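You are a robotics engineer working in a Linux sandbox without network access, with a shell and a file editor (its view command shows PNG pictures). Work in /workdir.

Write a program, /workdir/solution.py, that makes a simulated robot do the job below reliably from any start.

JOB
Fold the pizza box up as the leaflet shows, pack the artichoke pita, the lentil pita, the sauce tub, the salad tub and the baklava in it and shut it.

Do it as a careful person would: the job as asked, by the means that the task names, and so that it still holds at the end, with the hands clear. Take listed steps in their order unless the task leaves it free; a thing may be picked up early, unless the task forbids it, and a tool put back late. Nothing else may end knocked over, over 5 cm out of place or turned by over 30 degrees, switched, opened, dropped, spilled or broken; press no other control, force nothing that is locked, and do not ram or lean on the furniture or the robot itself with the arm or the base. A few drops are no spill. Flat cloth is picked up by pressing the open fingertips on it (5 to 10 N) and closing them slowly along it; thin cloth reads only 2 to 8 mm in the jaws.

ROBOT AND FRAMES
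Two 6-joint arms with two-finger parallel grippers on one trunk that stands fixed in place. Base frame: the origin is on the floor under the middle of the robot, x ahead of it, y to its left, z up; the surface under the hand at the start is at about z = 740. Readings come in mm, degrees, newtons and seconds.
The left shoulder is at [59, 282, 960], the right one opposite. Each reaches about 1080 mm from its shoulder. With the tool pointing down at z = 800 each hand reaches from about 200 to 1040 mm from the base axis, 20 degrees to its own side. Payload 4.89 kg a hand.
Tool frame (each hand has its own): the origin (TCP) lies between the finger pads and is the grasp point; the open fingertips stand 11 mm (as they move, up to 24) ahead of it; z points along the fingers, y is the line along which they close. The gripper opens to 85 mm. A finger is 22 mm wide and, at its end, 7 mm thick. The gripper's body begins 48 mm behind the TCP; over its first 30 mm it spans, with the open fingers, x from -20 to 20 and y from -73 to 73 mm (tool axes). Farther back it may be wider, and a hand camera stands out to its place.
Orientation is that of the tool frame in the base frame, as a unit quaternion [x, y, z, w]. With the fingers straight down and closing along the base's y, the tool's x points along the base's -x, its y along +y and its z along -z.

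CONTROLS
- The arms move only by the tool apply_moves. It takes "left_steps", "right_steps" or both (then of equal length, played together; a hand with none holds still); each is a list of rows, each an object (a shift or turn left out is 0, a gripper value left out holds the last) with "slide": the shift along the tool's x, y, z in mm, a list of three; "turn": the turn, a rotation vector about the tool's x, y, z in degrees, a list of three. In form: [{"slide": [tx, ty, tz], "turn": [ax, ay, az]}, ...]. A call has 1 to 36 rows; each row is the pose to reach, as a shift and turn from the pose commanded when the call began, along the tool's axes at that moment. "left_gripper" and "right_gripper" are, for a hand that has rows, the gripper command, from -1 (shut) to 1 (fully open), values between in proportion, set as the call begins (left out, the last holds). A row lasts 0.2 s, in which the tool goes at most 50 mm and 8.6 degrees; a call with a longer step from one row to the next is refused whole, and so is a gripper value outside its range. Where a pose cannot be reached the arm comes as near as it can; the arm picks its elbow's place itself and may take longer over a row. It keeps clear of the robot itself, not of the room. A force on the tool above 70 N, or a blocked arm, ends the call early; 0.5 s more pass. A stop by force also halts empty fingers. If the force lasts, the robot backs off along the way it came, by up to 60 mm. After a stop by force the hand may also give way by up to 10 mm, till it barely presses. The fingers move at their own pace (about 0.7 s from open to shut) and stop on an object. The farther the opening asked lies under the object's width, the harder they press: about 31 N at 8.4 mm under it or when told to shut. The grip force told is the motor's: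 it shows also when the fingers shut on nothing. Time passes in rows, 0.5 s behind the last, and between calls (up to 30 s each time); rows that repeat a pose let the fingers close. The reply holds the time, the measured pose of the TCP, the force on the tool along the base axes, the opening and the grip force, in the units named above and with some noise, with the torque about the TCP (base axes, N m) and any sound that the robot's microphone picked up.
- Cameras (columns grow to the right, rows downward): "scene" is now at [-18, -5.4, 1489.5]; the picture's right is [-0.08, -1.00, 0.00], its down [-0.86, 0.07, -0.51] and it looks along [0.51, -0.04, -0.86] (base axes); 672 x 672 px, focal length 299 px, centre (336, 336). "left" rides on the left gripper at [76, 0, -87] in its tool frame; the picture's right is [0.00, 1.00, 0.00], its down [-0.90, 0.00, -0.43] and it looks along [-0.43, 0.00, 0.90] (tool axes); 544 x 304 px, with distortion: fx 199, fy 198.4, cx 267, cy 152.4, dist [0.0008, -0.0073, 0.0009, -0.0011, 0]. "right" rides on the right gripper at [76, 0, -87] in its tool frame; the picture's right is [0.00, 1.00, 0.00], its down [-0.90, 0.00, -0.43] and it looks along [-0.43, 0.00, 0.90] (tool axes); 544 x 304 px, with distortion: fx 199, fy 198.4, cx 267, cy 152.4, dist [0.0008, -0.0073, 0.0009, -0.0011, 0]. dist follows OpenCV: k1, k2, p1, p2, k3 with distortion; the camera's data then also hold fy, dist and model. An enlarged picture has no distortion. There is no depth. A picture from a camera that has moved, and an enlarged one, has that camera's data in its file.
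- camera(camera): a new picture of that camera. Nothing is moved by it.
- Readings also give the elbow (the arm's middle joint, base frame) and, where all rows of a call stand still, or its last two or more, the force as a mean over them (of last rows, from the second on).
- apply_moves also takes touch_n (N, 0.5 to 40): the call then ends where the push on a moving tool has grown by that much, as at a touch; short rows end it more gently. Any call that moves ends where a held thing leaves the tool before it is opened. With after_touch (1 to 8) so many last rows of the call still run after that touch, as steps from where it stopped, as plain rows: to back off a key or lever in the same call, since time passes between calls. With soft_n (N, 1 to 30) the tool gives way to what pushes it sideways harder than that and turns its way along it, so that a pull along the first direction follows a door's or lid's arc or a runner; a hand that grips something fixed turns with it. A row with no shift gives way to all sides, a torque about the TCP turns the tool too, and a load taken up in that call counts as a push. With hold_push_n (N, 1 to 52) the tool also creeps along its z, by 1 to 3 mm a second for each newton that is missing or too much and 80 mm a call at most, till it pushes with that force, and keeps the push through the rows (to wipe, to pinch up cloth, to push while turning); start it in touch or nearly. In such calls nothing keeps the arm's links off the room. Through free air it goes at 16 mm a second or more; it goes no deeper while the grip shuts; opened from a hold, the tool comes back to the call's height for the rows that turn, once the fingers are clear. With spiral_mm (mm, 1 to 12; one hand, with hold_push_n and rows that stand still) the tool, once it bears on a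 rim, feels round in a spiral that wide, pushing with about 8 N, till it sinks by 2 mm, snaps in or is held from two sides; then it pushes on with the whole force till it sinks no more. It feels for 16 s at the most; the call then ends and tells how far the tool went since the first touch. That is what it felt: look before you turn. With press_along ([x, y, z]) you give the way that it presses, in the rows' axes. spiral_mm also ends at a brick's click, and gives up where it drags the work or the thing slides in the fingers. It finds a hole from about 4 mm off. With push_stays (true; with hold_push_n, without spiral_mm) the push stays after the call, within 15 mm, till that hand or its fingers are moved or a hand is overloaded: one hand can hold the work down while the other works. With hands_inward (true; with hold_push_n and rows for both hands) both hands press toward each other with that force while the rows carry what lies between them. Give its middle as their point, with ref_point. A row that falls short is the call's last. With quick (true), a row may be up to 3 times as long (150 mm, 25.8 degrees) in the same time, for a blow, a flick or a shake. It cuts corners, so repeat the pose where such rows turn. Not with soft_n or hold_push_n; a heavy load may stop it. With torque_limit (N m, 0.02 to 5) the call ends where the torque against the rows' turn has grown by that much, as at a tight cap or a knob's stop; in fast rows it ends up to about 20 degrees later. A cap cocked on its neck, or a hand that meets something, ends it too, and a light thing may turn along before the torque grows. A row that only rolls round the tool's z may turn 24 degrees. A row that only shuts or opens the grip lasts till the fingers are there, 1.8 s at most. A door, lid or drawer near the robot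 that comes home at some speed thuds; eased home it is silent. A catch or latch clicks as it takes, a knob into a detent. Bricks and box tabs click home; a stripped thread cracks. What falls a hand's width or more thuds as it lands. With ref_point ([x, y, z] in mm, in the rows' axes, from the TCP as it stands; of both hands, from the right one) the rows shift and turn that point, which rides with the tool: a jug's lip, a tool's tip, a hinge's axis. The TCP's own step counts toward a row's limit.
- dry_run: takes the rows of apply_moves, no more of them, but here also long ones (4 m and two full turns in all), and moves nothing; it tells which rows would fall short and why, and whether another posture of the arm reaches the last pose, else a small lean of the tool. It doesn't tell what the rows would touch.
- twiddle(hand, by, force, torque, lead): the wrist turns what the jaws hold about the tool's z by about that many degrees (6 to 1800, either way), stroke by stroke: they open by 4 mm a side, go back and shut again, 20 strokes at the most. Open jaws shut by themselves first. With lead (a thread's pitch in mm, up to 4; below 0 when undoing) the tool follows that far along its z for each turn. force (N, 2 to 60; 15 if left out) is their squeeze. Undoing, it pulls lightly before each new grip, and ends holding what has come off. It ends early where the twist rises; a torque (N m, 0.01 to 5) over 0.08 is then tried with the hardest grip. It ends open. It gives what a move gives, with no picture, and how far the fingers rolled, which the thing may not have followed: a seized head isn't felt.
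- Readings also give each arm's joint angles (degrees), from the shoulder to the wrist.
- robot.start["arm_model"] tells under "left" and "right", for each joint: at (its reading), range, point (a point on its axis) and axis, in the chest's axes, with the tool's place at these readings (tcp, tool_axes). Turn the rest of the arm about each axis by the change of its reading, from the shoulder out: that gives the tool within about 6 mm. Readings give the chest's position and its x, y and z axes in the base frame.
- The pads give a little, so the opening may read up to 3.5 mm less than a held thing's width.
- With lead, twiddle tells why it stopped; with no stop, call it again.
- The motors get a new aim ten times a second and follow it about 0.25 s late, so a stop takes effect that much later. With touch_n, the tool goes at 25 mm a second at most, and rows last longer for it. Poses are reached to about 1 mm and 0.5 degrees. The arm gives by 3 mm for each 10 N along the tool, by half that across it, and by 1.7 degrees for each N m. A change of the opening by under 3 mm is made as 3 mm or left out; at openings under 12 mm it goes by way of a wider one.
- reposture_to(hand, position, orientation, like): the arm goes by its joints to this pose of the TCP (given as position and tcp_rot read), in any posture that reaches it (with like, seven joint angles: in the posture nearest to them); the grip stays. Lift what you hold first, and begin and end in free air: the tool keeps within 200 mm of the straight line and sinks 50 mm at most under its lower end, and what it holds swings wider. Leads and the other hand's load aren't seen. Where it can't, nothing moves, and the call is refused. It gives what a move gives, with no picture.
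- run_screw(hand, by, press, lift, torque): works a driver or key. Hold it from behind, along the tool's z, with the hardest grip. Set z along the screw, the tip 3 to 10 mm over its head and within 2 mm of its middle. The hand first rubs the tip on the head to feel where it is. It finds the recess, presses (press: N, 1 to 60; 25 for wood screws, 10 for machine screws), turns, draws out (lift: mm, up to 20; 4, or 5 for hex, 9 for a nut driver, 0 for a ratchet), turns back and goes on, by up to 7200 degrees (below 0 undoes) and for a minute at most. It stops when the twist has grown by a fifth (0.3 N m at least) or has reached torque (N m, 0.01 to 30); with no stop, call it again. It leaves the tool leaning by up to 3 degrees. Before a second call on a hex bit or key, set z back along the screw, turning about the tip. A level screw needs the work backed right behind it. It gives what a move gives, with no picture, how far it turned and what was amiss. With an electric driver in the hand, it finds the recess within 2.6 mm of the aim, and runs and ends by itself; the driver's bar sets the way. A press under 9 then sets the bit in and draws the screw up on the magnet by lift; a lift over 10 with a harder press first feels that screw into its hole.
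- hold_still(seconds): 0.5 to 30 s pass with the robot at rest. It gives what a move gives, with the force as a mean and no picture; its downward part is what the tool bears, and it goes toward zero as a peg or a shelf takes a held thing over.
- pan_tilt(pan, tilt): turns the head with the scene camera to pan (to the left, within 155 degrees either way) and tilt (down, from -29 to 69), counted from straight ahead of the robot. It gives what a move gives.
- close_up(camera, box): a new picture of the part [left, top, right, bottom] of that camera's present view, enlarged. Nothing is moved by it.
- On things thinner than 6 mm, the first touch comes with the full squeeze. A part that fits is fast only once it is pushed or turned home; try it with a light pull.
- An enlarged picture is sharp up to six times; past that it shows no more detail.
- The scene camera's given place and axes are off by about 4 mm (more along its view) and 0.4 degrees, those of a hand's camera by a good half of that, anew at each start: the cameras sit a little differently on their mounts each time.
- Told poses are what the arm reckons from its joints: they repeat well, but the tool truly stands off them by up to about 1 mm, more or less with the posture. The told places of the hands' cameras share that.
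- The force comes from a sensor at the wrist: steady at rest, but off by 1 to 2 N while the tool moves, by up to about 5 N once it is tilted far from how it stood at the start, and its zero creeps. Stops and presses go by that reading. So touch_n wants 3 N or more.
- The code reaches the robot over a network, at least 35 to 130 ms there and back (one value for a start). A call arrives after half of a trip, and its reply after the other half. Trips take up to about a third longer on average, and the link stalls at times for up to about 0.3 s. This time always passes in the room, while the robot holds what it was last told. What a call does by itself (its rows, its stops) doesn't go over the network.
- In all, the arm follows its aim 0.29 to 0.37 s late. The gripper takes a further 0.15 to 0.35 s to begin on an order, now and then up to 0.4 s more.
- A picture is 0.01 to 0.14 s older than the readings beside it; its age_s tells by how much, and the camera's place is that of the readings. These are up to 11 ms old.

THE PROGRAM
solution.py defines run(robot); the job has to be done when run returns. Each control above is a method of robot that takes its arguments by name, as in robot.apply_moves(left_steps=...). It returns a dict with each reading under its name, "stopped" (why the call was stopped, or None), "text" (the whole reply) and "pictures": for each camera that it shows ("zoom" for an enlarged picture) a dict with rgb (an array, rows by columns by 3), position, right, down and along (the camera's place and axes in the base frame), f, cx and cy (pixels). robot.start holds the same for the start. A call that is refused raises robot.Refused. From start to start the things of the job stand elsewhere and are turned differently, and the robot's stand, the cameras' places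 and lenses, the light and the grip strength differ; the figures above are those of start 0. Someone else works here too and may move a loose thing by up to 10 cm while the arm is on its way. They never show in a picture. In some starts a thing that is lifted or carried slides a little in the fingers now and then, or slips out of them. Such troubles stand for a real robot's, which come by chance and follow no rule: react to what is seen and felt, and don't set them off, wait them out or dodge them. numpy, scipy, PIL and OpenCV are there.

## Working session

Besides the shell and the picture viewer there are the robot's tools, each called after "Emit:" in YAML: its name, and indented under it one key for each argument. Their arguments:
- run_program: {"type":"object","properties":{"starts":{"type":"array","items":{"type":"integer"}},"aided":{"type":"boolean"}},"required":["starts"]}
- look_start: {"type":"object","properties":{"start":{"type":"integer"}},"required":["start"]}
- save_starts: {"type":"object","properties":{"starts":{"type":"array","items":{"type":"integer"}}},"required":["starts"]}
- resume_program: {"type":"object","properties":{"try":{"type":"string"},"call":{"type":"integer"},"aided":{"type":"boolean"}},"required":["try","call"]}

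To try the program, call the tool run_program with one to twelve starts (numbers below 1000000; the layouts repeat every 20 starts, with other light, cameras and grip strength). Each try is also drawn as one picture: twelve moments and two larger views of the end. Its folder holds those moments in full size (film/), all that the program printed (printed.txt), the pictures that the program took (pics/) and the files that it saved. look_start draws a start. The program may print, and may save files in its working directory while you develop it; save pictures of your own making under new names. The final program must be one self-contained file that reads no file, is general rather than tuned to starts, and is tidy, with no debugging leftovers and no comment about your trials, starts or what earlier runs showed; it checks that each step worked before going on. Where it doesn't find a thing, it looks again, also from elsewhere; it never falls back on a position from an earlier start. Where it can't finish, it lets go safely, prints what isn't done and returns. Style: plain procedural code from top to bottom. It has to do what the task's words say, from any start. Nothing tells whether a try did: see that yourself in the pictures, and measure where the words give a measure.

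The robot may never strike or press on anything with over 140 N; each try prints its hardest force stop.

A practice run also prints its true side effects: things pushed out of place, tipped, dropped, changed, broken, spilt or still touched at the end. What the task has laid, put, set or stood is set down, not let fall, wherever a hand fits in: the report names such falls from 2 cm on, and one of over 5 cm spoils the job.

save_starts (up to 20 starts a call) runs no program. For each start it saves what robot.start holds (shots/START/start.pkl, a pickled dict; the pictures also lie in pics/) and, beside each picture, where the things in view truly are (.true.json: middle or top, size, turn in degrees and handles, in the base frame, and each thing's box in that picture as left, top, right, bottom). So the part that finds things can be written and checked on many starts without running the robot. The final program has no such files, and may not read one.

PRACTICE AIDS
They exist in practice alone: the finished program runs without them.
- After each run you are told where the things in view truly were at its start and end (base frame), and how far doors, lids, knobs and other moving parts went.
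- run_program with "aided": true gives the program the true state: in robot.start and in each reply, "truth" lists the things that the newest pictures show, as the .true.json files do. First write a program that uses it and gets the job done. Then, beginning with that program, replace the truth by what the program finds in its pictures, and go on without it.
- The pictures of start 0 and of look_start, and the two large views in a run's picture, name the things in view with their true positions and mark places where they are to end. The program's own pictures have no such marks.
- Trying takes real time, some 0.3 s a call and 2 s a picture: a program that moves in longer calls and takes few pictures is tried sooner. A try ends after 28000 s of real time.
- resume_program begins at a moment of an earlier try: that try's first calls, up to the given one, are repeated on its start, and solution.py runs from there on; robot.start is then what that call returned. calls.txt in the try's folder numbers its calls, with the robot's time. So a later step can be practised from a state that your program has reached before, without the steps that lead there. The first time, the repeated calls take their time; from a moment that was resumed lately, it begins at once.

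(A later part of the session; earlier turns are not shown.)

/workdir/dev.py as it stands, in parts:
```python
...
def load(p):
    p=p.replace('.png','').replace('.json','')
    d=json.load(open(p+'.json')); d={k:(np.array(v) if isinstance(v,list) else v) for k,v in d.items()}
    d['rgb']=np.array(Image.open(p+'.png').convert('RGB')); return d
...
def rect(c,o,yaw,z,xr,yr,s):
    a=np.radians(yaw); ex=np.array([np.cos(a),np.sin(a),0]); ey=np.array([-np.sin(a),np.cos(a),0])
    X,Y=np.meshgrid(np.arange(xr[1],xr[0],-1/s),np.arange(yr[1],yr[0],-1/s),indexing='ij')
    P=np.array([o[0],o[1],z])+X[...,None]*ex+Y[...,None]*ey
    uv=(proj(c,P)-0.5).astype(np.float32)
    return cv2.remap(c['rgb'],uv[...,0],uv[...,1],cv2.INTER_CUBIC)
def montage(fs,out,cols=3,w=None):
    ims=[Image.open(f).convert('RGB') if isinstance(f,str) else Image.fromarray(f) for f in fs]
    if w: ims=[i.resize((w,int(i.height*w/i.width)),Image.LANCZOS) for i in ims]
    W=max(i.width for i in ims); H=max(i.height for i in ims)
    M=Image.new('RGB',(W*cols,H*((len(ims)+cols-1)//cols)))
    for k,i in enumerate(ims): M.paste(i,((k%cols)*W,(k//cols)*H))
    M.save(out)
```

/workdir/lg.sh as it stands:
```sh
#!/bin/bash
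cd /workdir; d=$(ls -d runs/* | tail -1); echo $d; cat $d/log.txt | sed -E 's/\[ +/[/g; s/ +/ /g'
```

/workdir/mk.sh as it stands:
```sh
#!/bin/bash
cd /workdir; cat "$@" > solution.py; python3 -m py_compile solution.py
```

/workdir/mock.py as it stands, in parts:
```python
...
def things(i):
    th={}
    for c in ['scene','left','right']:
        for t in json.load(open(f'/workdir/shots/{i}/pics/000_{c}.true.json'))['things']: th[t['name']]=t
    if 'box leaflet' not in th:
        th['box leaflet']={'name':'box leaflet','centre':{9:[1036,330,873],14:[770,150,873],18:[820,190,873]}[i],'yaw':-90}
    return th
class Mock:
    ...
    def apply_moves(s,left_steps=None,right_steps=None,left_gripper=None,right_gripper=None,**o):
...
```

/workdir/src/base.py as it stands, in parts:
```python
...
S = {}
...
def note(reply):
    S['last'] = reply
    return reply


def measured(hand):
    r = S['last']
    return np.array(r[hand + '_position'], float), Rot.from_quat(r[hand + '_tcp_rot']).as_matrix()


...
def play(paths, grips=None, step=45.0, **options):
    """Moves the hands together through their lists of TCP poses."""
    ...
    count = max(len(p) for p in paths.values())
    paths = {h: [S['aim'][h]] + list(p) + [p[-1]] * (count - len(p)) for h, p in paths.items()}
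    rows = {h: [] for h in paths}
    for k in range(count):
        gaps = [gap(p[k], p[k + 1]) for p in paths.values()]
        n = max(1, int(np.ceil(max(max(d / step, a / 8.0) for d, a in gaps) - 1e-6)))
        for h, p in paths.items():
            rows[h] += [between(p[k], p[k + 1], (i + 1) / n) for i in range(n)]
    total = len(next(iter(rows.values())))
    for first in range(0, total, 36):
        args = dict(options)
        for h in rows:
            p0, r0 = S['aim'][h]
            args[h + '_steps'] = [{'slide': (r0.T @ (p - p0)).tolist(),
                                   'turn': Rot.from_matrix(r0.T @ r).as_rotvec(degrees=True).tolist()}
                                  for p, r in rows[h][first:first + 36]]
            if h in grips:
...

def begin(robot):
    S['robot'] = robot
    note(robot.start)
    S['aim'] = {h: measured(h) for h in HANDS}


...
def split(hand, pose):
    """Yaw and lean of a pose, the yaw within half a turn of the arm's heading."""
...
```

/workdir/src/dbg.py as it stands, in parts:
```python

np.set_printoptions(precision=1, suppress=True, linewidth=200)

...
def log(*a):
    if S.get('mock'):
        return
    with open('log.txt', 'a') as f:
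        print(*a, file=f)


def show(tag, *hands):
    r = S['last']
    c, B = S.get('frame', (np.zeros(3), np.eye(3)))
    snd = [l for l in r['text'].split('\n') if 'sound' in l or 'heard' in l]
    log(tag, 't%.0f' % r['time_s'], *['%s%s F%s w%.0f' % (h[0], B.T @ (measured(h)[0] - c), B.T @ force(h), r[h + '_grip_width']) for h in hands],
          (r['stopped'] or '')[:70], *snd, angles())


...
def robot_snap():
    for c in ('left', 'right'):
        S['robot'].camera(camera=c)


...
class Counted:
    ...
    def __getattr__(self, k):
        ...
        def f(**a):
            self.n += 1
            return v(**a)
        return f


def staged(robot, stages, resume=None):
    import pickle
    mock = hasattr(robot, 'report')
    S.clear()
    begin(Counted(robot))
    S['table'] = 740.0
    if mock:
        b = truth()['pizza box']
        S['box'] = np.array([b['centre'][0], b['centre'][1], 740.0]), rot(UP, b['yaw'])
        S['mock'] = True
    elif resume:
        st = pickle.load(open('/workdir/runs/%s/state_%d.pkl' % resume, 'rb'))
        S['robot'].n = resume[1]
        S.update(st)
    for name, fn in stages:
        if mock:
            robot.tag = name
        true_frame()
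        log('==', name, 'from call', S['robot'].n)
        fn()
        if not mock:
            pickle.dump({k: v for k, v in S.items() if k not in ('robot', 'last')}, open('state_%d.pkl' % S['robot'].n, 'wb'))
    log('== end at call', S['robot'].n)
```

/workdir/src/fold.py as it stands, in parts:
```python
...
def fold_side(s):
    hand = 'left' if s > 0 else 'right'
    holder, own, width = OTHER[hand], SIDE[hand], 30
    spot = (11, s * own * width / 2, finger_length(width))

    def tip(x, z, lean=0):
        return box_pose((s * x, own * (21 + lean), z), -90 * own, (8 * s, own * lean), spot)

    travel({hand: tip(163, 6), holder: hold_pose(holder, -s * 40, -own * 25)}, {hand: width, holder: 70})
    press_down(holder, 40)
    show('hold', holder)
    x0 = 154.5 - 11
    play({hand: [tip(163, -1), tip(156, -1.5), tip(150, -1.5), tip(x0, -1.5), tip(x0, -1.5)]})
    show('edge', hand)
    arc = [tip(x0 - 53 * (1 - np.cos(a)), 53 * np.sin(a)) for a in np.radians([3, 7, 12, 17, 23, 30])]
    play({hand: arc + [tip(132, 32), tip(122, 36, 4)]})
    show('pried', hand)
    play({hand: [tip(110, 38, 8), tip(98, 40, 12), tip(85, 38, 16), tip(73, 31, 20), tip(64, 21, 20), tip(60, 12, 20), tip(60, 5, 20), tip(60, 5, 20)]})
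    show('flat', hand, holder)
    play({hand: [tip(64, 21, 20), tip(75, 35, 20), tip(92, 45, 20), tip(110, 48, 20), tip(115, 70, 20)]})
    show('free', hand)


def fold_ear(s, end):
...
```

View /workdir/runs/013_start1/film.png

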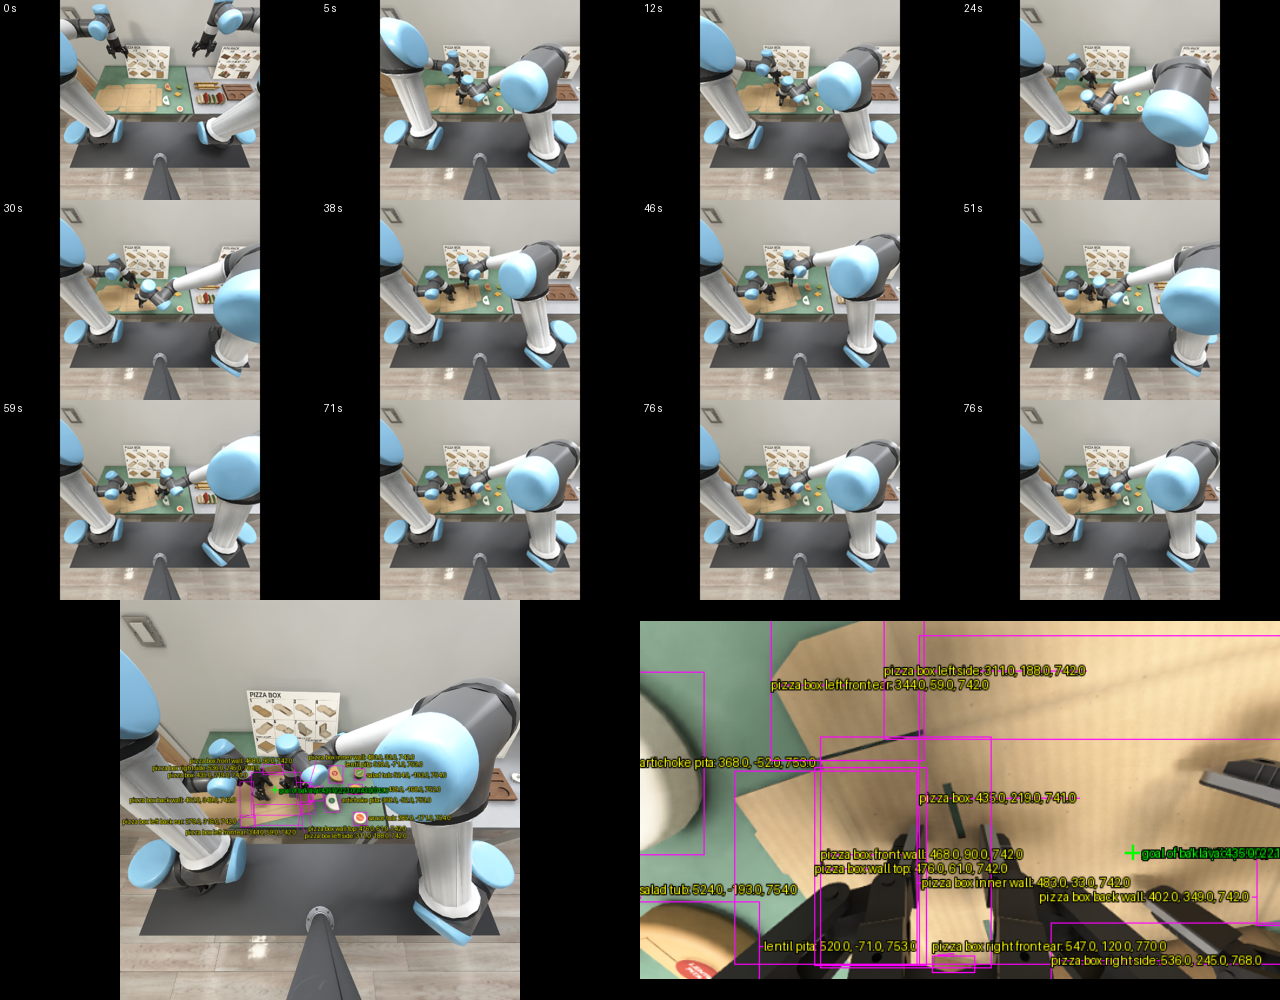

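```bash
cd /workdir; sed -i "s/mock = hasattr(robot, 'report')/mock = type(robot).__name__ == 'Mock'/" src/dbg.py; cat mock.py; cat dev.py; cat kin.py; head -c 3000 runs/013_start1/printed.txt
```

```text
"""Kinematic stand-in for the robot: reports reach and clearance problems of a program."""
import numpy as np, json, pickle, kin
from scipy.spatial.transform import Rotation as Rot
def things(i):
    th={}
    for c in ['scene','left','right']:
        for t in json.load(open(f'/workdir/shots/{i}/pics/000_{c}.true.json'))['things']: th[t['name']]=t
    if 'box leaflet' not in th:
        th['box leaflet']={'name':'box leaflet','centre':{9:[1036,330,873],14:[770,150,873],18:[820,190,873]}[i],'yaw':-90}
    return th
class Mock:
    class Refused(Exception): pass
    def __init__(s,i,margin=8):
        s.start=pickle.load(open(f'/workdir/shots/{i}/start.pkl','rb')); s.th=things(i)
        s.start['truth']=list(s.th.values()); s.t=0; s.n=0; s.margin=margin; s.tag=''; s.worst={}
        s.pose={h:(np.array(s.start[h+'_position']),Rot.from_quat(s.start[h+'_tcp_rot']).as_matrix()) for h in('left','right')}
        s.w={'left':85,'right':85}
    def reply(s):
        r=dict(s.start); r['time_s']=s.t; r['text']=''
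        for h in s.pose:
            r[h+'_position']=s.pose[h][0].tolist(); r[h+'_tcp_rot']=Rot.from_matrix(s.pose[h][1]).as_quat().tolist(); r[h+'_grip_width']=s.w[h]
        return r
    def apply_moves(s,left_steps=None,right_steps=None,left_gripper=None,right_gripper=None,**o):
        rows={h:r for h,r in(('left',left_steps),('right',right_steps)) if r}; p0=dict(s.pose); s.n+=1
        for h,g in(('left',left_gripper),('right',right_gripper)):
            if g is not None: s.w[h]=(g+1)*42.5
        n=len(list(rows.values())[0]); assert n<=36
        for k in range(n):
            for h in rows:
                r=rows[h][k]; s.pose[h]=(p0[h][0]+p0[h][1]@r['slide'],p0[h][1]@Rot.from_rotvec(r['turn'],degrees=True).as_matrix())
            for key,(d,what) in kin.check(s.pose,s.w,s.th['box leaflet']).items():
                if d<s.worst.get((s.tag,key),(s.margin,))[0]: s.worst[(s.tag,key)]=(d,what,s.n)
        s.t+=0.2*n+0.75
        return s.reply()
    def hold_still(s,seconds): s.t+=seconds; return s.reply()
    def camera(s,**k): return s.reply()
    close_up=camera
    def report(s):
        return '; '.join('%s %s %.0f %s #%d'%(*k,*v) for k,v in s.worst.items())
import json, numpy as np, cv2, glob
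from PIL import Image
def load(p):
    p=p.replace('.png','').replace('.json','')
    d=json.load(open(p+'.json')); d={k:(np.array(v) if isinstance(v,list) else v) for k,v in d.items()}
    d['rgb']=np.array(Image.open(p+'.png').convert('RGB')); return d
def proj(c,P):
    P=np.asarray(P,float)-c['position']
    z=P@c['along']; x=P@c['right']/z; y=P@c['down']/z
    if c.get('dist') is not None:
        k1,k2,p1,p2,k3=c['dist']; r=x*x+y*y; g=1+k1*r+k2*r*r+k3*r**3
        x,y=x*g+2*p1*x*y+p2*(r+2*x*x), y*g+p1*(r+2*y*y)+2*p2*x*y
    return np.stack([c['cx']+c['f']*x,c['cy']+c.get('fy',c['f'])*y],-1)
def rect(c,o,yaw,z,xr,yr,s):
    a=np.radians(yaw); ex=np.array([np.cos(a),np.sin(a),0]); ey=np.array([-np.sin(a),np.cos(a),0])
    X,Y=np.meshgrid(np.arange(xr[1],xr[0],-1/s),np.arange(yr[1],yr[0],-1/s),indexing='ij')
    P=np.array([o[0],o[1],z])+X[...,None]*ex+Y[...,None]*ey
    uv=(proj(c,P)-0.5).astype(np.float32)
    return cv2.remap(c['rgb'],uv[...,0],uv[...,1],cv2.INTER_CUBIC)
def montage(fs,out,cols=3,w=None):
    ims=[Image.open(f).convert('RGB') if isinstance(f,str) else Image.fromarray(f) for f in fs]
    if w: ims=[i.resize((w,int(i.height*w/i.width)),Image.LANCZOS) for i in ims]
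    W=max(i.width for i in ims); H=max(i.height for i in ims)
    M=Image.new('RGB',(W*cols,H*((len(ims)+cols-1)//cols)))
    for k,i in enumerate(ims): M.paste(i,((k%cols)*W,(k//cols)*H))
    M.save(out)
"""Offline arm model: IK and capsule clearances."""
import numpy as np
from scipy.spatial.transform import Rotation as Rot
def ik(hand,p,R):
    m=1 if hand=='left' else -1
    base=np.array([60,420*m,960.]); z=R[:,2]
    w=p-242*z                      # wrist centre
    d=w-base; r2=d[0]**2+d[1]**2
    if r2<138**2: return None
    h=np.arctan2(d[1],d[0])+m*np.arcsin(137.5/np.sqrt(r2))
    u=np.array([np.cos(h),np.sin(h),0]); n=np.array([-np.sin(h),np.cos(h),0])
    a=np.cross(z,n); 
    if np.linalg.norm(a)<1e-3: return None
    a/=np.linalg.norm(a)           # wrist2 axis; = u for tool down
    w2=w-100*a; w1=w2+m*n*127
    sh=base-m*n*137.5
    e=w2-sh; X,Z=e@u,e[2]; D=np.hypot(X,Z)
    c=(425**2+392**2-D*D)/(2*425*392)
    if abs(c)>1: return dict(bad='reach %.0f'%D,D=D)
    q4=180-np.degrees(np.arccos(c))
    al=np.arctan2(Z,X)+np.arccos((425**2+D*D-392**2)/(2*425*D))
    el=sh+425*(np.cos(al)*u+np.sin(al)*np.array([0,0,1.]))
    q7=m*np.degrees(np.arctan2(np.cross(a,-R[:,0])@-z,a@-R[:,0]))
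    q6=np.degrees(np.arccos(np.clip(z@n*m,-1,1)))
    bad=None
    if q4>162 or q4<6: bad='elbow %.0f'%q4
    if abs(q7)>173: bad='q7 %.0f'%q7
    if q6<12 or q6>168: bad='q6 %.0f'%q6
    return dict(bad=bad,D=D,q1=np.degrees(h),q4=q4,q6=q6,q7=q7,base=base,sh=sh,el=el,el2=el+m*n*130,w1=w1,w2=w2,w=w,a=a,n=n*m)
def tiplen(w): return 24-57.15*(1-np.sqrt(1-((w/2-6.5)/57.15)**2))
def caps(hand,p,R,w):
    k=ik(hand,p,R); T=lambda x,y,z:p+R@[x,y,z]
    L=tiplen(w); C={}
    for s in (1,-1):
        for x in (-7,7):
            C['pad%d%d'%(s,x)]=(T(x,s*(w/2+3.5),L-4),T(x,s*(w/2+3.5),L-36),4)
        C['fol%d'%s]=(T(0,s*(w/2+8),L-32),T(0,s*(w/2+20),L-52),13)
        C['link%d'%s]=(T(0,s*(w/2+20),L-52),T(0,s*50,-75),15)
    C['palm']=(T(0,-20,-68),T(0,20,-68),20)
    C['body']=(T(0,0,-110),T(0,0,-260),41)
    C['cam']=(T(45,0,-105),T(65,0,-105),24)
    if k and 'w' in k:
        C['w2']=(k['w'],k['w2']-k['a']*18,42); C['w1']=(k['w2'],k['w1']+k['n']*18,42)
        C['fore']=(k['w1'],k['el2'],42); C['elbow']=(k['el2'],k['el']-k['n']*10,60)
        C['upper']=(k['sh'],k['el'],52); C['sh']=(k['sh']-k['n']*10,k['base'],62); C['base']=(k['base'],k['base']-[0,0,160],62)
    return k,C
def segd(A,B):
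    a0=np.array([c[0] for c in A])[:,None];a1=np.array([c[1] for c in A])[:,None];b0=np.array([c[0] for c in B])[None];b1=np.array([c[1] for c in B])[None]
    d1=a1-a0;d2=b1-b0;r=a0-b0
    a=(d1*d1).sum(-1);e=(d2*d2).sum(-1);f=(d2*r).sum(-1);c=(d1*r).sum(-1);b=(d1*d2).sum(-1)
    s=np.clip((b*f-c*e)/(a*e-b*b+1e-9),0,1);t=np.clip((b*s+f)/e,0,1);s=np.clip((b*t-c)/a,0,1)
    return np.linalg.norm(r+d1*s[...,None]-d2*t[...,None],axis=-1)-np.array([c[2] for c in A])[:,None]-np.array([c[2] for c in B])[None]
def closest(A,B):
    D=segd(list(A.values()),list(B.values())); i,j=np.unravel_index(D.argmin(),D.shape)
    return D[i,j],list(A)[i]+'/'+list(B)[j]
def leaflet_clear(C,lf):
    # face leans back from the foot at the front; modelled as a thin board
    c=np.array(lf['centre']); a=np.radians(lf['yaw']+90); ex=np.array([np.cos(a),np.sin(a),0]); ey=np.array([-np.sin(a),np.cos(a),0])
    f=np.array([c[0],c[1],740])-ex*96.5; up=ex*96.5+[0,0,265]; Ln=np.linalg.norm(up); up/=Ln
    best=(1e9,'')
    for n,(p,q,r) in C.items():
        P=p+np.linspace(0,1,9)[:,None]*(q-p)-f
        Q=np.clip(P@ey,-210,210)[:,None]*ey+np.clip(P@up,0,Ln)[:,None]*up
        best=min(best,(np.linalg.norm(P-Q,axis=1).min()-r,n))
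    return best
def check(poses,widths,lf=None):
    out={};C={}
    for h in poses:
        k,C[h]=caps(h,*poses[h],widths[h])
        if k is None or k['bad']: out[h+' ik']=(-1,'none' if k is None else k['bad']); continue
        tool={n:c for n,c in C[h].items() if n not in('fore','elbow','upper','sh','base','w1')}
        out[h+' self']=closest(tool,{n:C[h][n] for n in('upper','sh','base')})
        out[h+' fore']=closest({n:c for n,c in tool.items() if n not in('w2',)},{'fore':C[h]['fore']})
        out[h+' table']=min((min(p[2],q[2])-r-740,n) for n,(p,q,r) in C[h].items() if not n.startswith(('pad','base','fol')))
        if lf: out[h+' leaflet']=leaflet_clear(C[h],lf)
    if len(C)==2: out['arms']=closest(C['left'],C['right'])
    return out
if __name__=='__main__':
    for h,p,q in (('left',[587.2,277,790.1],[.707,.707,0,0]),('right',[416.7,126.7,789.7],[.708,-.706,0,0])):
        k=ik(h,np.array(p),Rot.from_quat(q).as_matrix()); print({a:np.round(k[a],1) for a in('q1','q4','q6','q7','el2')})
```

```bash
cd /workdir; cat > src/e1.py <<'EOF'


def run(robot):
    staged(robot, [('far', lambda: fold_side(1)), ('near', lambda: fold_side(-1))])
EOF
python3 - <<'EOF'
s=open('/workdir/src/fold.py').read()
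s=s.replace("    show('flat', hand, holder)\n","    show('flat', hand, holder)\n    robot_snap()\n")
open('/workdir/src/fold.py','w').write(s)
EOF
./mk.sh src/base.py src/fold.py src/dbg.py src/e1.py
```

```text
(no output)
```

Emit:
run_program:
  starts: [1]
  aided: true

```text
start 1: the program ran to its end; ended at 31 s after 16 calls; force stops 0; side effects: none; picture: runs/014_start1/film.png
truly, at the start (base frame, mm): pizza box middle [417.0, 197.0, 741.0], turned 0.0 degrees; artichoke pita middle [369.0, -51.0, 753.0], turned 12.0 degrees; pizza box inside top [417.0, 199.0, 743.0], turned 0.0 degrees; lentil pita middle [520.0, -71.0, 753.0], turned 17.0 degrees; sauce tub middle [285.0, -171.0, 754.0], turned 54.0 degrees; salad tub middle [524.0, -193.0, 754.0], turned 119.0 degrees; baklava middle [439.0, -168.0, 752.0], turned 91.0 degrees; pizza box right back ear middle [544.0, 331.0, 741.0], turned to 0.0 degrees (shut 90.0, open 0.0); box leaflet middle [739.0, 124.0, 873.0], turned -92.0 degrees; pizza box right side middle [545.0, 198.0, 741.0], turned to 0.0 degrees (shut 90.0, open 0.0); pizza box right lid wing middle [533.0, 463.0, 741.0], turned to 0.0 degrees (shut 90.0, open 0.0); pizza box back wall middle [416.0, 331.0, 741.0], turned to -0.0 degrees (shut 90.0, open 0.0); slotted comb middle [564.0, -465.0, 764.0], turned -90.0 degrees; slotted comb middle [516.0, -465.0, 764.0], turned -90.0 degrees; medium divider middle [380.0, -365.0, 782.0], turned 0.0 degrees; tall divider middle [380.0, -405.0, 790.0], turned 0.0 degrees
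truly, at the end (base frame, mm): pizza box middle [427.0, 202.0, 742.0], turned 3.0 degrees; artichoke pita middle [369.0, -51.0, 753.0], turned 12.0 degrees; pizza box inside top [426.0, 204.0, 743.0], turned 3.0 degrees; lentil pita middle [520.0, -71.0, 753.0], turned 17.0 degrees; sauce tub middle [285.0, -171.0, 754.0], turned 54.0 degrees; salad tub middle [524.0, -193.0, 754.0], turned 119.0 degrees; baklava middle [439.0, -168.0, 752.0], turned 91.0 degrees; pizza box right side middle [531.0, 208.0, 768.0], turned to 83.7 degrees (shut 90.0, open 0.0); pizza box left side middle [299.0, 195.0, 742.0], turned to -0.0 degrees (shut 90.0, open 0.0); pizza box right back ear middle [541.0, 335.0, 766.0], turned to -36.6 degrees (shut 90.0, open 0.0); pizza box left front ear middle [306.0, 63.0, 742.0], turned to 0.0 degrees (shut 90.0, open 0.0); pizza box back wall middle [419.0, 335.0, 742.0], turned to -0.0 degrees (shut 90.0, open 0.0); pizza box right front ear middle [555.0, 82.0, 766.0], turned to -36.6 degrees (shut 90.0, open 0.0); pizza box front wall middle [434.0, 69.0, 742.0], turned to 0.0 degrees (shut 90.0, open 0.0); pizza box wall top middle [436.0, 39.0, 742.0], turned to -0.0 degrees (shut 90.0, open 0.0); pizza box left back ear middle [291.0, 327.0, 742.0], turned to 0.1 degrees (shut 90.0, open 0.0)
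truly, parts that move: pizza box right back ear turns from 90 (shut) to 0 (open) degrees: 0 at the start, -76.4 to 0 on the way, -36.6 at the end; pizza box right side turns from 90 (shut) to 0 (open) degrees: 0 at the start, 0 to 160.6 on the way, 83.7 at the end; pizza box right lid wing turns from 90 (shut) to 0 (open) degrees: 0 at the start, 0 to 0 on the way, 0 at the end; pizza box back wall turns from 90 (shut) to 0 (open) degrees: -0 at the start, -0 to 0.2 on the way, -0 at the end; pizza box left side turns from 90 (shut) to 0 (open) degrees: 0 at the start, 0 to 0.1 on the way, -0 at the end; pizza box front wall turns from 90 (shut) to 0 (open) degrees: -0 at the start, -0 to -0 on the way, 0 at the end; pizza box left front ear turns from 90 (shut) to 0 (open) degrees: -0 at the start, -0 to -0 on the way, 0 at the end; pizza box right front ear turns from 90 (shut) to 0 (open) degrees: -0 at the start, -76.4 to -0 on the way, -36.6 at the end
```

```bash
cd /workdir; ./lg.sh
```

```text
runs/014_start1
== far from call 0
hold t8 r[-39.2 -19.6 19.7] F[-1.4 -2.9 29.4] w75 box 417,197,741 y0 t0
edge t10 l[137.4 10.6 26.5] F[17.1 0. 0.2] w35 box 416,198,741 y1 t0
pried t13 l[116.3 13.2 68.3] F[14.1 -7. 10.2] w34 rs=52 box 416,198,741 y1 t0
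flat t16 l[52.7 37.6 39.8] F[8.6 -7.3 18.5] w34 r[-39.8 -16.7 13.3] F[-4.6 6.3 39.2] w88 rbe=-76 rfe=-76 rs=160 box 416,200,741 y2 t0
free t19 l[103.2 38.6 97.9] F[-0.4 -0.3 0.7] w30 rbe=-37 rfe=-37 rs=84 box 416,200,741 y2 t0
== near from call 8
hold t21 l[93.1 29.5 82.4] F[-0.2 0. 1. ] w71 rbe=-37 rfe=-37 rs=84 box 416,200,741 y2 t0
edge t24 r[-132.5 -9.7 25.8] F[-4.3 -0.8 5.8] w31 rbe=-37 rfe=-37 rs=84 box 425,202,742 y3 t0
pried t26 r[-109.8 -15.5 62.3] F[-1.1 0.2 0. ] w30 rbe=-37 rfe=-37 rs=84 box 427,202,742 y3 t0
flat t28 r[-48.5 -38.7 32.1] F[0.1 0.1 1.3] w30 l[92.5 29.7 67.9] F[-0.4 0.1 1.1] w71 rbe=-37 rfe=-37 rs=84 box 427,202,742 y3 t0
free t31 r[-103.3 -38.8 97.2] F[0.3 -0.3 0.3] w30 rbe=-37 rfe=-37 rs=84 box 427,202,742 y3 t0
== end at call 16
```

```bash
cd /workdir; cat runs/014_start1/calls.txt; ls runs/014_start1; python3 - <<'EOF'
s=open('/workdir/src/dbg.py').read()
s=s.replace("""            self.n += 1
            return v(**a)
""","""            self.n += 1
            r = v(**a)
            extra = [l for l in r['text'].split('\\n') if not re.match(r'(time_s|left_|right_|chest |head pan|Picture|picture|$)', l)]
            if extra and k not in ('camera', 'close_up'):
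                log('  #%d' % self.n, ' | '.join(extra)[:400])
            return r
""")
s=s.replace("np.set_printoptions","import re\nnp.set_printoptions",1)
open('/workdir/src/dbg.py','w').write(s)
EOF
cat > src/e1.py <<'EOF'


def run(robot):
    staged(robot, [('near', lambda: fold_side(-1))], ('014_start1', 8))
EOF
./mk.sh src/base.py src/fold.py src/dbg.py src/e1.py
```

```text
1 5.4 s apply_moves
2 7.6 s apply_moves
3 10.3 s apply_moves
4 12.7 s apply_moves
5 15.8 s apply_moves
6 15.9 s camera
7 16.1 s camera
8 18.6 s apply_moves
9 20.0 s apply_moves
10 21.4 s apply_moves
11 23.6 s apply_moves
12 26.1 s apply_moves
13 28.5 s apply_moves
14 28.6 s camera
15 28.7 s camera
16 30.6 s apply_moves
calls.txt
film
film.png
log.txt
pics
printed.txt
solution.py
state_16.pkl
state_8.pkl
```

Emit:
resume_program:
  try: "014_start1"
  call: 8
  aided: true

```text
start 1: the program ran to its end; ended at 31 s after 8 calls; force stops 0; side effects: none; picture: runs/015_start1/film.png
truly, at the start (base frame, mm): pizza box middle [417.0, 197.0, 741.0], turned 0.0 degrees; artichoke pita middle [369.0, -51.0, 753.0], turned 12.0 degrees; pizza box inside top [417.0, 199.0, 743.0], turned 0.0 degrees; lentil pita middle [520.0, -71.0, 753.0], turned 17.0 degrees; sauce tub middle [285.0, -171.0, 754.0], turned 54.0 degrees; salad tub middle [524.0, -193.0, 754.0], turned 119.0 degrees; baklava middle [439.0, -168.0, 752.0], turned 91.0 degrees; pizza box right back ear middle [544.0, 331.0, 741.0], turned to 0.0 degrees (shut 90.0, open 0.0); box leaflet middle [739.0, 124.0, 873.0], turned -92.0 degrees; pizza box right side middle [545.0, 198.0, 741.0], turned to 0.0 degrees (shut 90.0, open 0.0); pizza box right lid wing middle [533.0, 463.0, 741.0],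 turned to 0.0 degrees (shut 90.0, open 0.0); pizza box back wall middle [416.0, 331.0, 741.0], turned to -0.0 degrees (shut 90.0, open 0.0); slotted comb middle [564.0, -465.0, 764.0], turned -90.0 degrees; slotted comb middle [516.0, -465.0, 764.0], turned -90.0 degrees; medium divider middle [380.0, -365.0, 782.0], turned 0.0 degrees; tall divider middle [380.0, -405.0, 790.0], turned 0.0 degrees
truly, at the end (base frame, mm): pizza box middle [427.0, 202.0, 742.0], turned 3.0 degrees; artichoke pita middle [369.0, -51.0, 753.0], turned 12.0 degrees; pizza box inside top [426.0, 204.0, 743.0], turned 3.0 degrees; lentil pita middle [520.0, -71.0, 753.0], turned 17.0 degrees; sauce tub middle [285.0, -171.0, 754.0], turned 54.0 degrees; salad tub middle [524.0, -193.0, 754.0], turned 119.0 degrees; baklava middle [439.0, -168.0, 752.0], turned 91.0 degrees; pizza box right side middle [531.0, 208.0, 768.0], turned to 83.7 degrees (shut 90.0, open 0.0); pizza box left side middle [299.0, 195.0, 742.0], turned to -0.0 degrees (shut 90.0, open 0.0); pizza box right back ear middle [541.0, 335.0, 766.0], turned to -36.6 degrees (shut 90.0, open 0.0); pizza box left front ear middle [306.0, 63.0, 742.0], turned to 0.0 degrees (shut 90.0, open 0.0); pizza box back wall middle [419.0, 335.0, 742.0], turned to -0.0 degrees (shut 90.0, open 0.0); pizza box right front ear middle [555.0, 82.0, 766.0], turned to -36.6 degrees (shut 90.0, open 0.0); pizza box front wall middle [434.0, 69.0, 742.0], turned to 0.0 degrees (shut 90.0, open 0.0); pizza box wall top middle [435.0, 39.0, 742.0], turned to -0.0 degrees (shut 90.0, open 0.0); pizza box left back ear middle [292.0, 327.0, 742.0], turned to 0.1 degrees (shut 90.0, open 0.0)
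truly, parts that move: pizza box right back ear turns from 90 (shut) to 0 (open) degrees: 0 at the start, -76.4 to 0 on the way, -36.6 at the end; pizza box right side turns from 90 (shut) to 0 (open) degrees: 0 at the start, 0 to 160.6 on the way, 83.7 at the end; pizza box right lid wing turns from 90 (shut) to 0 (open) degrees: 0 at the start, 0 to 0 on the way, 0 at the end; pizza box back wall turns from 90 (shut) to 0 (open) degrees: -0 at the start, -0 to 0.2 on the way, -0 at the end; pizza box left side turns from 90 (shut) to 0 (open) degrees: 0 at the start, 0 to 0.1 on the way, -0 at the end; pizza box front wall turns from 90 (shut) to 0 (open) degrees: -0 at the start, -0 to -0 on the way, 0 at the end; pizza box left front ear turns from 90 (shut) to 0 (open) degrees: -0 at the start, -0 to -0 on the way, 0 at the end; pizza box right front ear turns from 90 (shut) to 0 (open) degrees: -0 at the start, -76.4 to -0 on the way, -36.6 at the end
```

```bash
cd /workdir; ./lg.sh
```

```text
runs/015_start1
== near from call 8
 #9 left joints allow a turn about the tool's z of: [80.0, -270.0] | right joints allow a turn about the tool's z of: [210.0, -130.0] | stopped in row 3 (right hand): the held thing left the tool; the commanded pose is now the measured one
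 #10 left joints allow a turn about the tool's z of: [80.0, -270.0]
hold t21 l[93.1 29.5 82.9] F[-0.2 0. 0.9] w71 rbe=-37 rfe=-37 rs=84 box 416,200,741 y2 t0
 #11 right joints allow a turn about the tool's z of: [200.0, -140.0]
edge t24 r[-132.5 -9.6 25.8] F[-4.2 -0.6 5.7] w31 rbe=-37 rfe=-37 rs=84 box 425,202,742 y3 t0
 #12 right joints allow a turn about the tool's z of: [210.0, -140.0]
pried t26 r[-110.2 -15.3 62.3] F[-1. 0.2 0.1] w30 rbe=-37 rfe=-37 rs=84 box 427,202,742 y3 t0
 #13 right joints allow a turn about the tool's z of: [210.0, -130.0]
flat t28 r[-48.5 -38.7 33.1] F[0. 0.2 1.2] w30 l[92.6 29.8 67.5] F[-0.4 -0.1 1.3] w71 rbe=-37 rfe=-37 rs=84 box 427,202,742 y3 t0
 #16 right joints allow a turn about the tool's z of: [210.0, -130.0]
free t31 r[-103. -39.2 97.3] F[0.6 -0.1 0.3] w30 rbe=-37 rfe=-37 rs=84 box 427,202,742 y3 t0
== end at call 16
```

```bash
cd /workdir; python3 - <<'EOF'
s=open('/workdir/src/base.py').read()
a=s.index("    total = len(next(iter(rows.values())))"); b=s.index("def begin(")
s=s[:a]+'''    first, total = 0, len(next(iter(rows.values())))
    while first < total:
        args = dict(options)
        for h in rows:
            p0, r0 = S['aim'][h]
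            args[h + '_steps'] = [{'slide': (r0.T @ (p - p0)).tolist(),
                                   'turn': Rot.from_matrix(r0.T @ r).as_rotvec(degrees=True).tolist()}
                                  for p, r in rows[h][first:first + 36]]
            if h in grips:
                args[h + '_gripper'] = float(np.clip(grips[h] / 42.5 - 1, -1, 1))
        reply = note(S['robot'].apply_moves(**args))
        for h in rows:
            S['aim'][h] = rows[h][first:first + 36][-1]
            if reply['stopped'] or 'hold_push_n' in options:
                S['aim'][h] = measured(h)
        if reply['stopped']:
            if 'left the tool' in reply['stopped'] and not S.get('carrying'):
                done = first + int(re.search(r'in row (\\d+)', reply['text']).group(1)) - 1
                return play({h: rows[h][done:] for h in rows}, grips, step, **options)
            break
        first += 36
    return reply


'''+s[b:]
s=s.replace("import numpy as np","import re\nimport numpy as np",1)
open('/workdir/src/base.py','w').write(s)
s=open('/workdir/src/dbg.py').read()
s=s.replace("(time_s|left_|right_|chest ","(time_s|left joints allow|right joints allow|left_|right_|chest ")
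open('/workdir/src/dbg.py','w').write(s)
EOF
cat > src/e1.py <<'EOF'


def run(robot):
    staged(robot, [('near', lambda: fold_side(-1)), ('ear1', lambda: fold_ear(1, -1)), ('ear2', lambda: fold_ear(-1, -1)), ('front', fold_front)], ('014_start1', 8))
EOF
./mk.sh src/base.py src/fold.py src/dbg.py src/e1.py
```

```text
(no output)
```

Emit:
resume_program:
  try: "014_start1"
  call: 8
  aided: true

```text
start 1: the program ran to its end; ended at 79 s after 34 calls; force stops 0; side effects: none; picture: runs/016_start1/film.png
truly, at the start (base frame, mm): pizza box middle [417.0, 197.0, 741.0], turned 0.0 degrees; artichoke pita middle [369.0, -51.0, 753.0], turned 12.0 degrees; pizza box inside top [417.0, 199.0, 743.0], turned 0.0 degrees; lentil pita middle [520.0, -71.0, 753.0], turned 17.0 degrees; sauce tub middle [285.0, -171.0, 754.0], turned 54.0 degrees; salad tub middle [524.0, -193.0, 754.0], turned 119.0 degrees; baklava middle [439.0, -168.0, 752.0], turned 91.0 degrees; pizza box right back ear middle [544.0, 331.0, 741.0], turned to 0.0 degrees (shut 90.0, open 0.0); box leaflet middle [739.0, 124.0, 873.0], turned -92.0 degrees; pizza box right side middle [545.0, 198.0, 741.0], turned to 0.0 degrees (shut 90.0, open 0.0); pizza box right lid wing middle [533.0, 463.0, 741.0], turned to 0.0 degrees (shut 90.0, open 0.0); pizza box back wall middle [416.0, 331.0, 741.0], turned to -0.0 degrees (shut 90.0, open 0.0); slotted comb middle [564.0, -465.0, 764.0], turned -90.0 degrees; slotted comb middle [516.0, -465.0, 764.0], turned -90.0 degrees; medium divider middle [380.0, -365.0, 782.0], turned 0.0 degrees; tall divider middle [380.0, -405.0, 790.0], turned 0.0 degrees
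truly, at the end (base frame, mm): pizza box middle [424.0, 214.0, 741.0], turned 9.0 degrees; artichoke pita middle [369.0, -51.0, 753.0], turned 12.0 degrees; pizza box inside top [423.0, 215.0, 743.0], turned 9.0 degrees; lentil pita middle [520.0, -71.0, 753.0], turned 17.0 degrees; sauce tub middle [285.0, -171.0, 754.0], turned 54.0 degrees; salad tub middle [524.0, -193.0, 754.0], turned 119.0 degrees; baklava middle [439.0, -168.0, 752.0], turned 91.0 degrees; pizza box front wall middle [445.0, 82.0, 742.0], turned to 0.8 degrees (shut 90.0, open 0.0); pizza box wall top middle [450.0, 53.0, 742.0], turned to -0.8 degrees (shut 90.0, open 0.0); pizza box inner wall middle [454.0, 24.0, 742.0], turned to -0.7 degrees (shut 90.0, open 0.0); pizza box back wall middle [403.0, 345.0, 742.0], turned to 0.0 degrees (shut 90.0, open 0.0); pizza box right front ear middle [547.0, 99.0, 768.0], turned to 4.2 degrees (shut 90.0, open 0.0); pizza box right side middle [528.0, 230.0, 768.0], turned to 81.6 degrees (shut 90.0, open 0.0); pizza box left side middle [297.0, 193.0, 742.0], turned to 0.5 degrees (shut 90.0, open 0.0); pizza box left front ear middle [318.0, 62.0, 742.0], turned to 0.7 degrees (shut 90.0, open 0.0); pizza box right back ear middle [523.0, 359.0, 765.0], turned to -33.0 degrees (shut 90.0, open 0.0)
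truly, parts that move: pizza box right back ear turns from 90 (shut) to 0 (open) degrees: 0 at the start, -36.6 to 0 on the way, -33 at the end; pizza box right side turns from 90 (shut) to 0 (open) degrees: 0 at the start, 0 to 118.6 on the way, 81.6 at the end; pizza box right lid wing turns from 90 (shut) to 0 (open) degrees: 0 at the start, 0 to 0 on the way, 0 at the end; pizza box back wall turns from 90 (shut) to 0 (open) degrees: -0 at the start, -1.1 to 1.2 on the way, 0 at the end; pizza box left side turns from 90 (shut) to 0 (open) degrees: 0.1 at the start, 0.1 to 0.5 on the way, 0.5 at the end; pizza box front wall turns from 90 (shut) to 0 (open) degrees: 0 at the start, -5.4 to 0.8 on the way, 0.8 at the end; pizza box left front ear turns from 90 (shut) to 0 (open) degrees: 0 at the start, 0 to 0.7 on the way, 0.7 at the end; pizza box wall top turns from 90 (shut) to 0 (open) degrees: -0 at the start, -0.8 to 3.9 on the way, -0.8 at the end
```

```bash
cd /workdir; ./lg.sh
```

```text
runs/016_start1
== near from call 8
 #9 stopped in row 3 (right hand): the held thing left the tool; the commanded pose is now the measured one
hold t24 l[39.6 19.8 20. ] F[-8.4 -2.5 33.2] w74 rbe=-36 rfe=-36 rs=82 box 417,200,741 y2 t0
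edge t26 r[-144.6 -10.2 24.6] F[-34.9 -2.8 5.8] w38 rbe=-36 rfe=-36 rs=82 box 417,200,741 y2 t0
pried t29 r[-110.9 -15.3 62.5] F[-0.7 -0.8 0. ] w30 rbe=-36 rfe=-36 rs=82 box 417,200,741 y2 t0
flat t32 r[-48.4 -39.4 33.4] F[0.1 0.2 1. ] w30 l[39.6 20. 19.3] F[-9.5 -2.9 38.4] w75 rbe=-36 rfe=-36 rs=82 box 417,200,741 y2 t0
free t34 r[-104. -39.4 97.5] F[-0. -0.1 0.3] w30 rbe=-35 rs=82 box 417,200,741 y2 t0
== ear1 from call 17
 #18 stopped in row 3 (left hand): the held thing left the tool; the commanded pose is now the measured one
swept t42 r[101. -81.9 54.5] F[5.5 -11.7 0.4] w46 rbe=-33 rs=98 box 428,215,742 y11 t0
squeezed t44 r[103.8 -82. 57.7] F[11.4 -13.2 5.6] w12 fw=-5 iw=2 rbe=-33 rs=119 wt=4 box 424,216,743 y11 t1
free t48 r[95.5 -119.8 86.5] F[-0.5 -0.2 -0.1] w45 rbe=-33 rs=84 box 423,212,741 y9 t0
== ear2 from call 23
swept t53 r[-98.8 -78.4 55. ] F[0.2 -0.9 0.2] w45 rbe=-33 rs=84 box 423,212,741 y9 t0
squeezed t55 r[-99. -78.7 54.2] F[0.1 -1. 0.1] w4 rbe=-33 rs=84 box 423,212,741 y9 t0
free t58 r[-96.5 -120.3 86.1] F[-0.1 -0.2 -0.6] w46 rbe=-33 rs=84 box 423,212,741 y9 t0
== front from call 27
edge t63 r[0.4 -196.6 24.1] F[1.2 -11.6 5.1] w44 rbe=-33 rs=84 box 423,213,741 y9 t0
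pried t66 r[-0.2 -132.3 112.2] F[0.4 -0.7 0.3] w40 rbe=-33 rs=82 box 423,214,741 y9 t0
under t68 r[-0.2 -255.2 58.6] F[-0.2 -0.4 0.5] w40 rbe=-33 rs=82 box 423,214,741 y9 t0
up t70 r[-0.3 -125.2 119.3] F[0. -0.6 -0.3] w40 rbe=-33 rs=82 box 423,214,741 y9 t0
over t71 r[0.1 -90. 80.1] F[-0.2 -0.3 0.3] w40 rbe=-33 rs=82 box 423,214,741 y9 t0
down t73 r[0.1 -89.6 35.8] F[-0.2 -0.5 0.5] w40 rbe=-33 rs=82 box 423,214,741 y9 t0
 #37 stopped in row 1 (left hand): the held thing left the tool; the commanded pose is now the measured one
squeezed t77 r[0.2 -89.5 35.6] F[-0. -0.7 0.7] w0 rbe=-33 rfe=4 rs=82 box 424,214,741 y9 t0
open t78 r[0.2 -89.6 35.6] F[-0. -0.7 1.1] w30 rbe=-33 rfe=4 rs=82 box 424,214,741 y9 t0
== end at call 42
```

```bash
cd /workdir
cat > lay.py <<'EOF'
import dev, mock, numpy as np, cv2
ims=[]
for i in range(20):
    c=dev.load(f'shots/{i}/pics/000_scene')
    s=0.25
    im=dev.rect(c,(0,0),0,740,(100,1200),(-500,900),s)
    th=mock.things(i); lf=th['box leaflet']; a=np.radians(lf['yaw']+90)
    ex=np.array([np.cos(a),np.sin(a)]); ey=np.array([-np.sin(a),np.cos(a)])
    f=np.array(lf['centre'][:2])-96.5*ex
    P=lambda p:(int((900-p[1])*s),int((1200-p[0])*s))
    im=np.ascontiguousarray(im)
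    cv2.line(im,P(f-210*ey),P(f+210*ey),(255,0,0),1)
    for x in (250,500,750): cv2.line(im,P((x,900)),P((x,870)),(0,0,255),1)
    cv2.circle(im,P((60,420)),int(330*s),(0,0,255),1); cv2.circle(im,P((60,-420)),int(920*s),(255,0,255),1)
    b=th['pizza box']
    cv2.putText(im,'%d: %d,%d y%d'%(i,*b['centre'][:2],b['yaw']),(4,14),0,0.5,(255,255,0),2)
    ims.append(im)
dev.montage(ims,'pics/lay.png',5)
EOF
python3 lay.py
```

```text
(no output)
```

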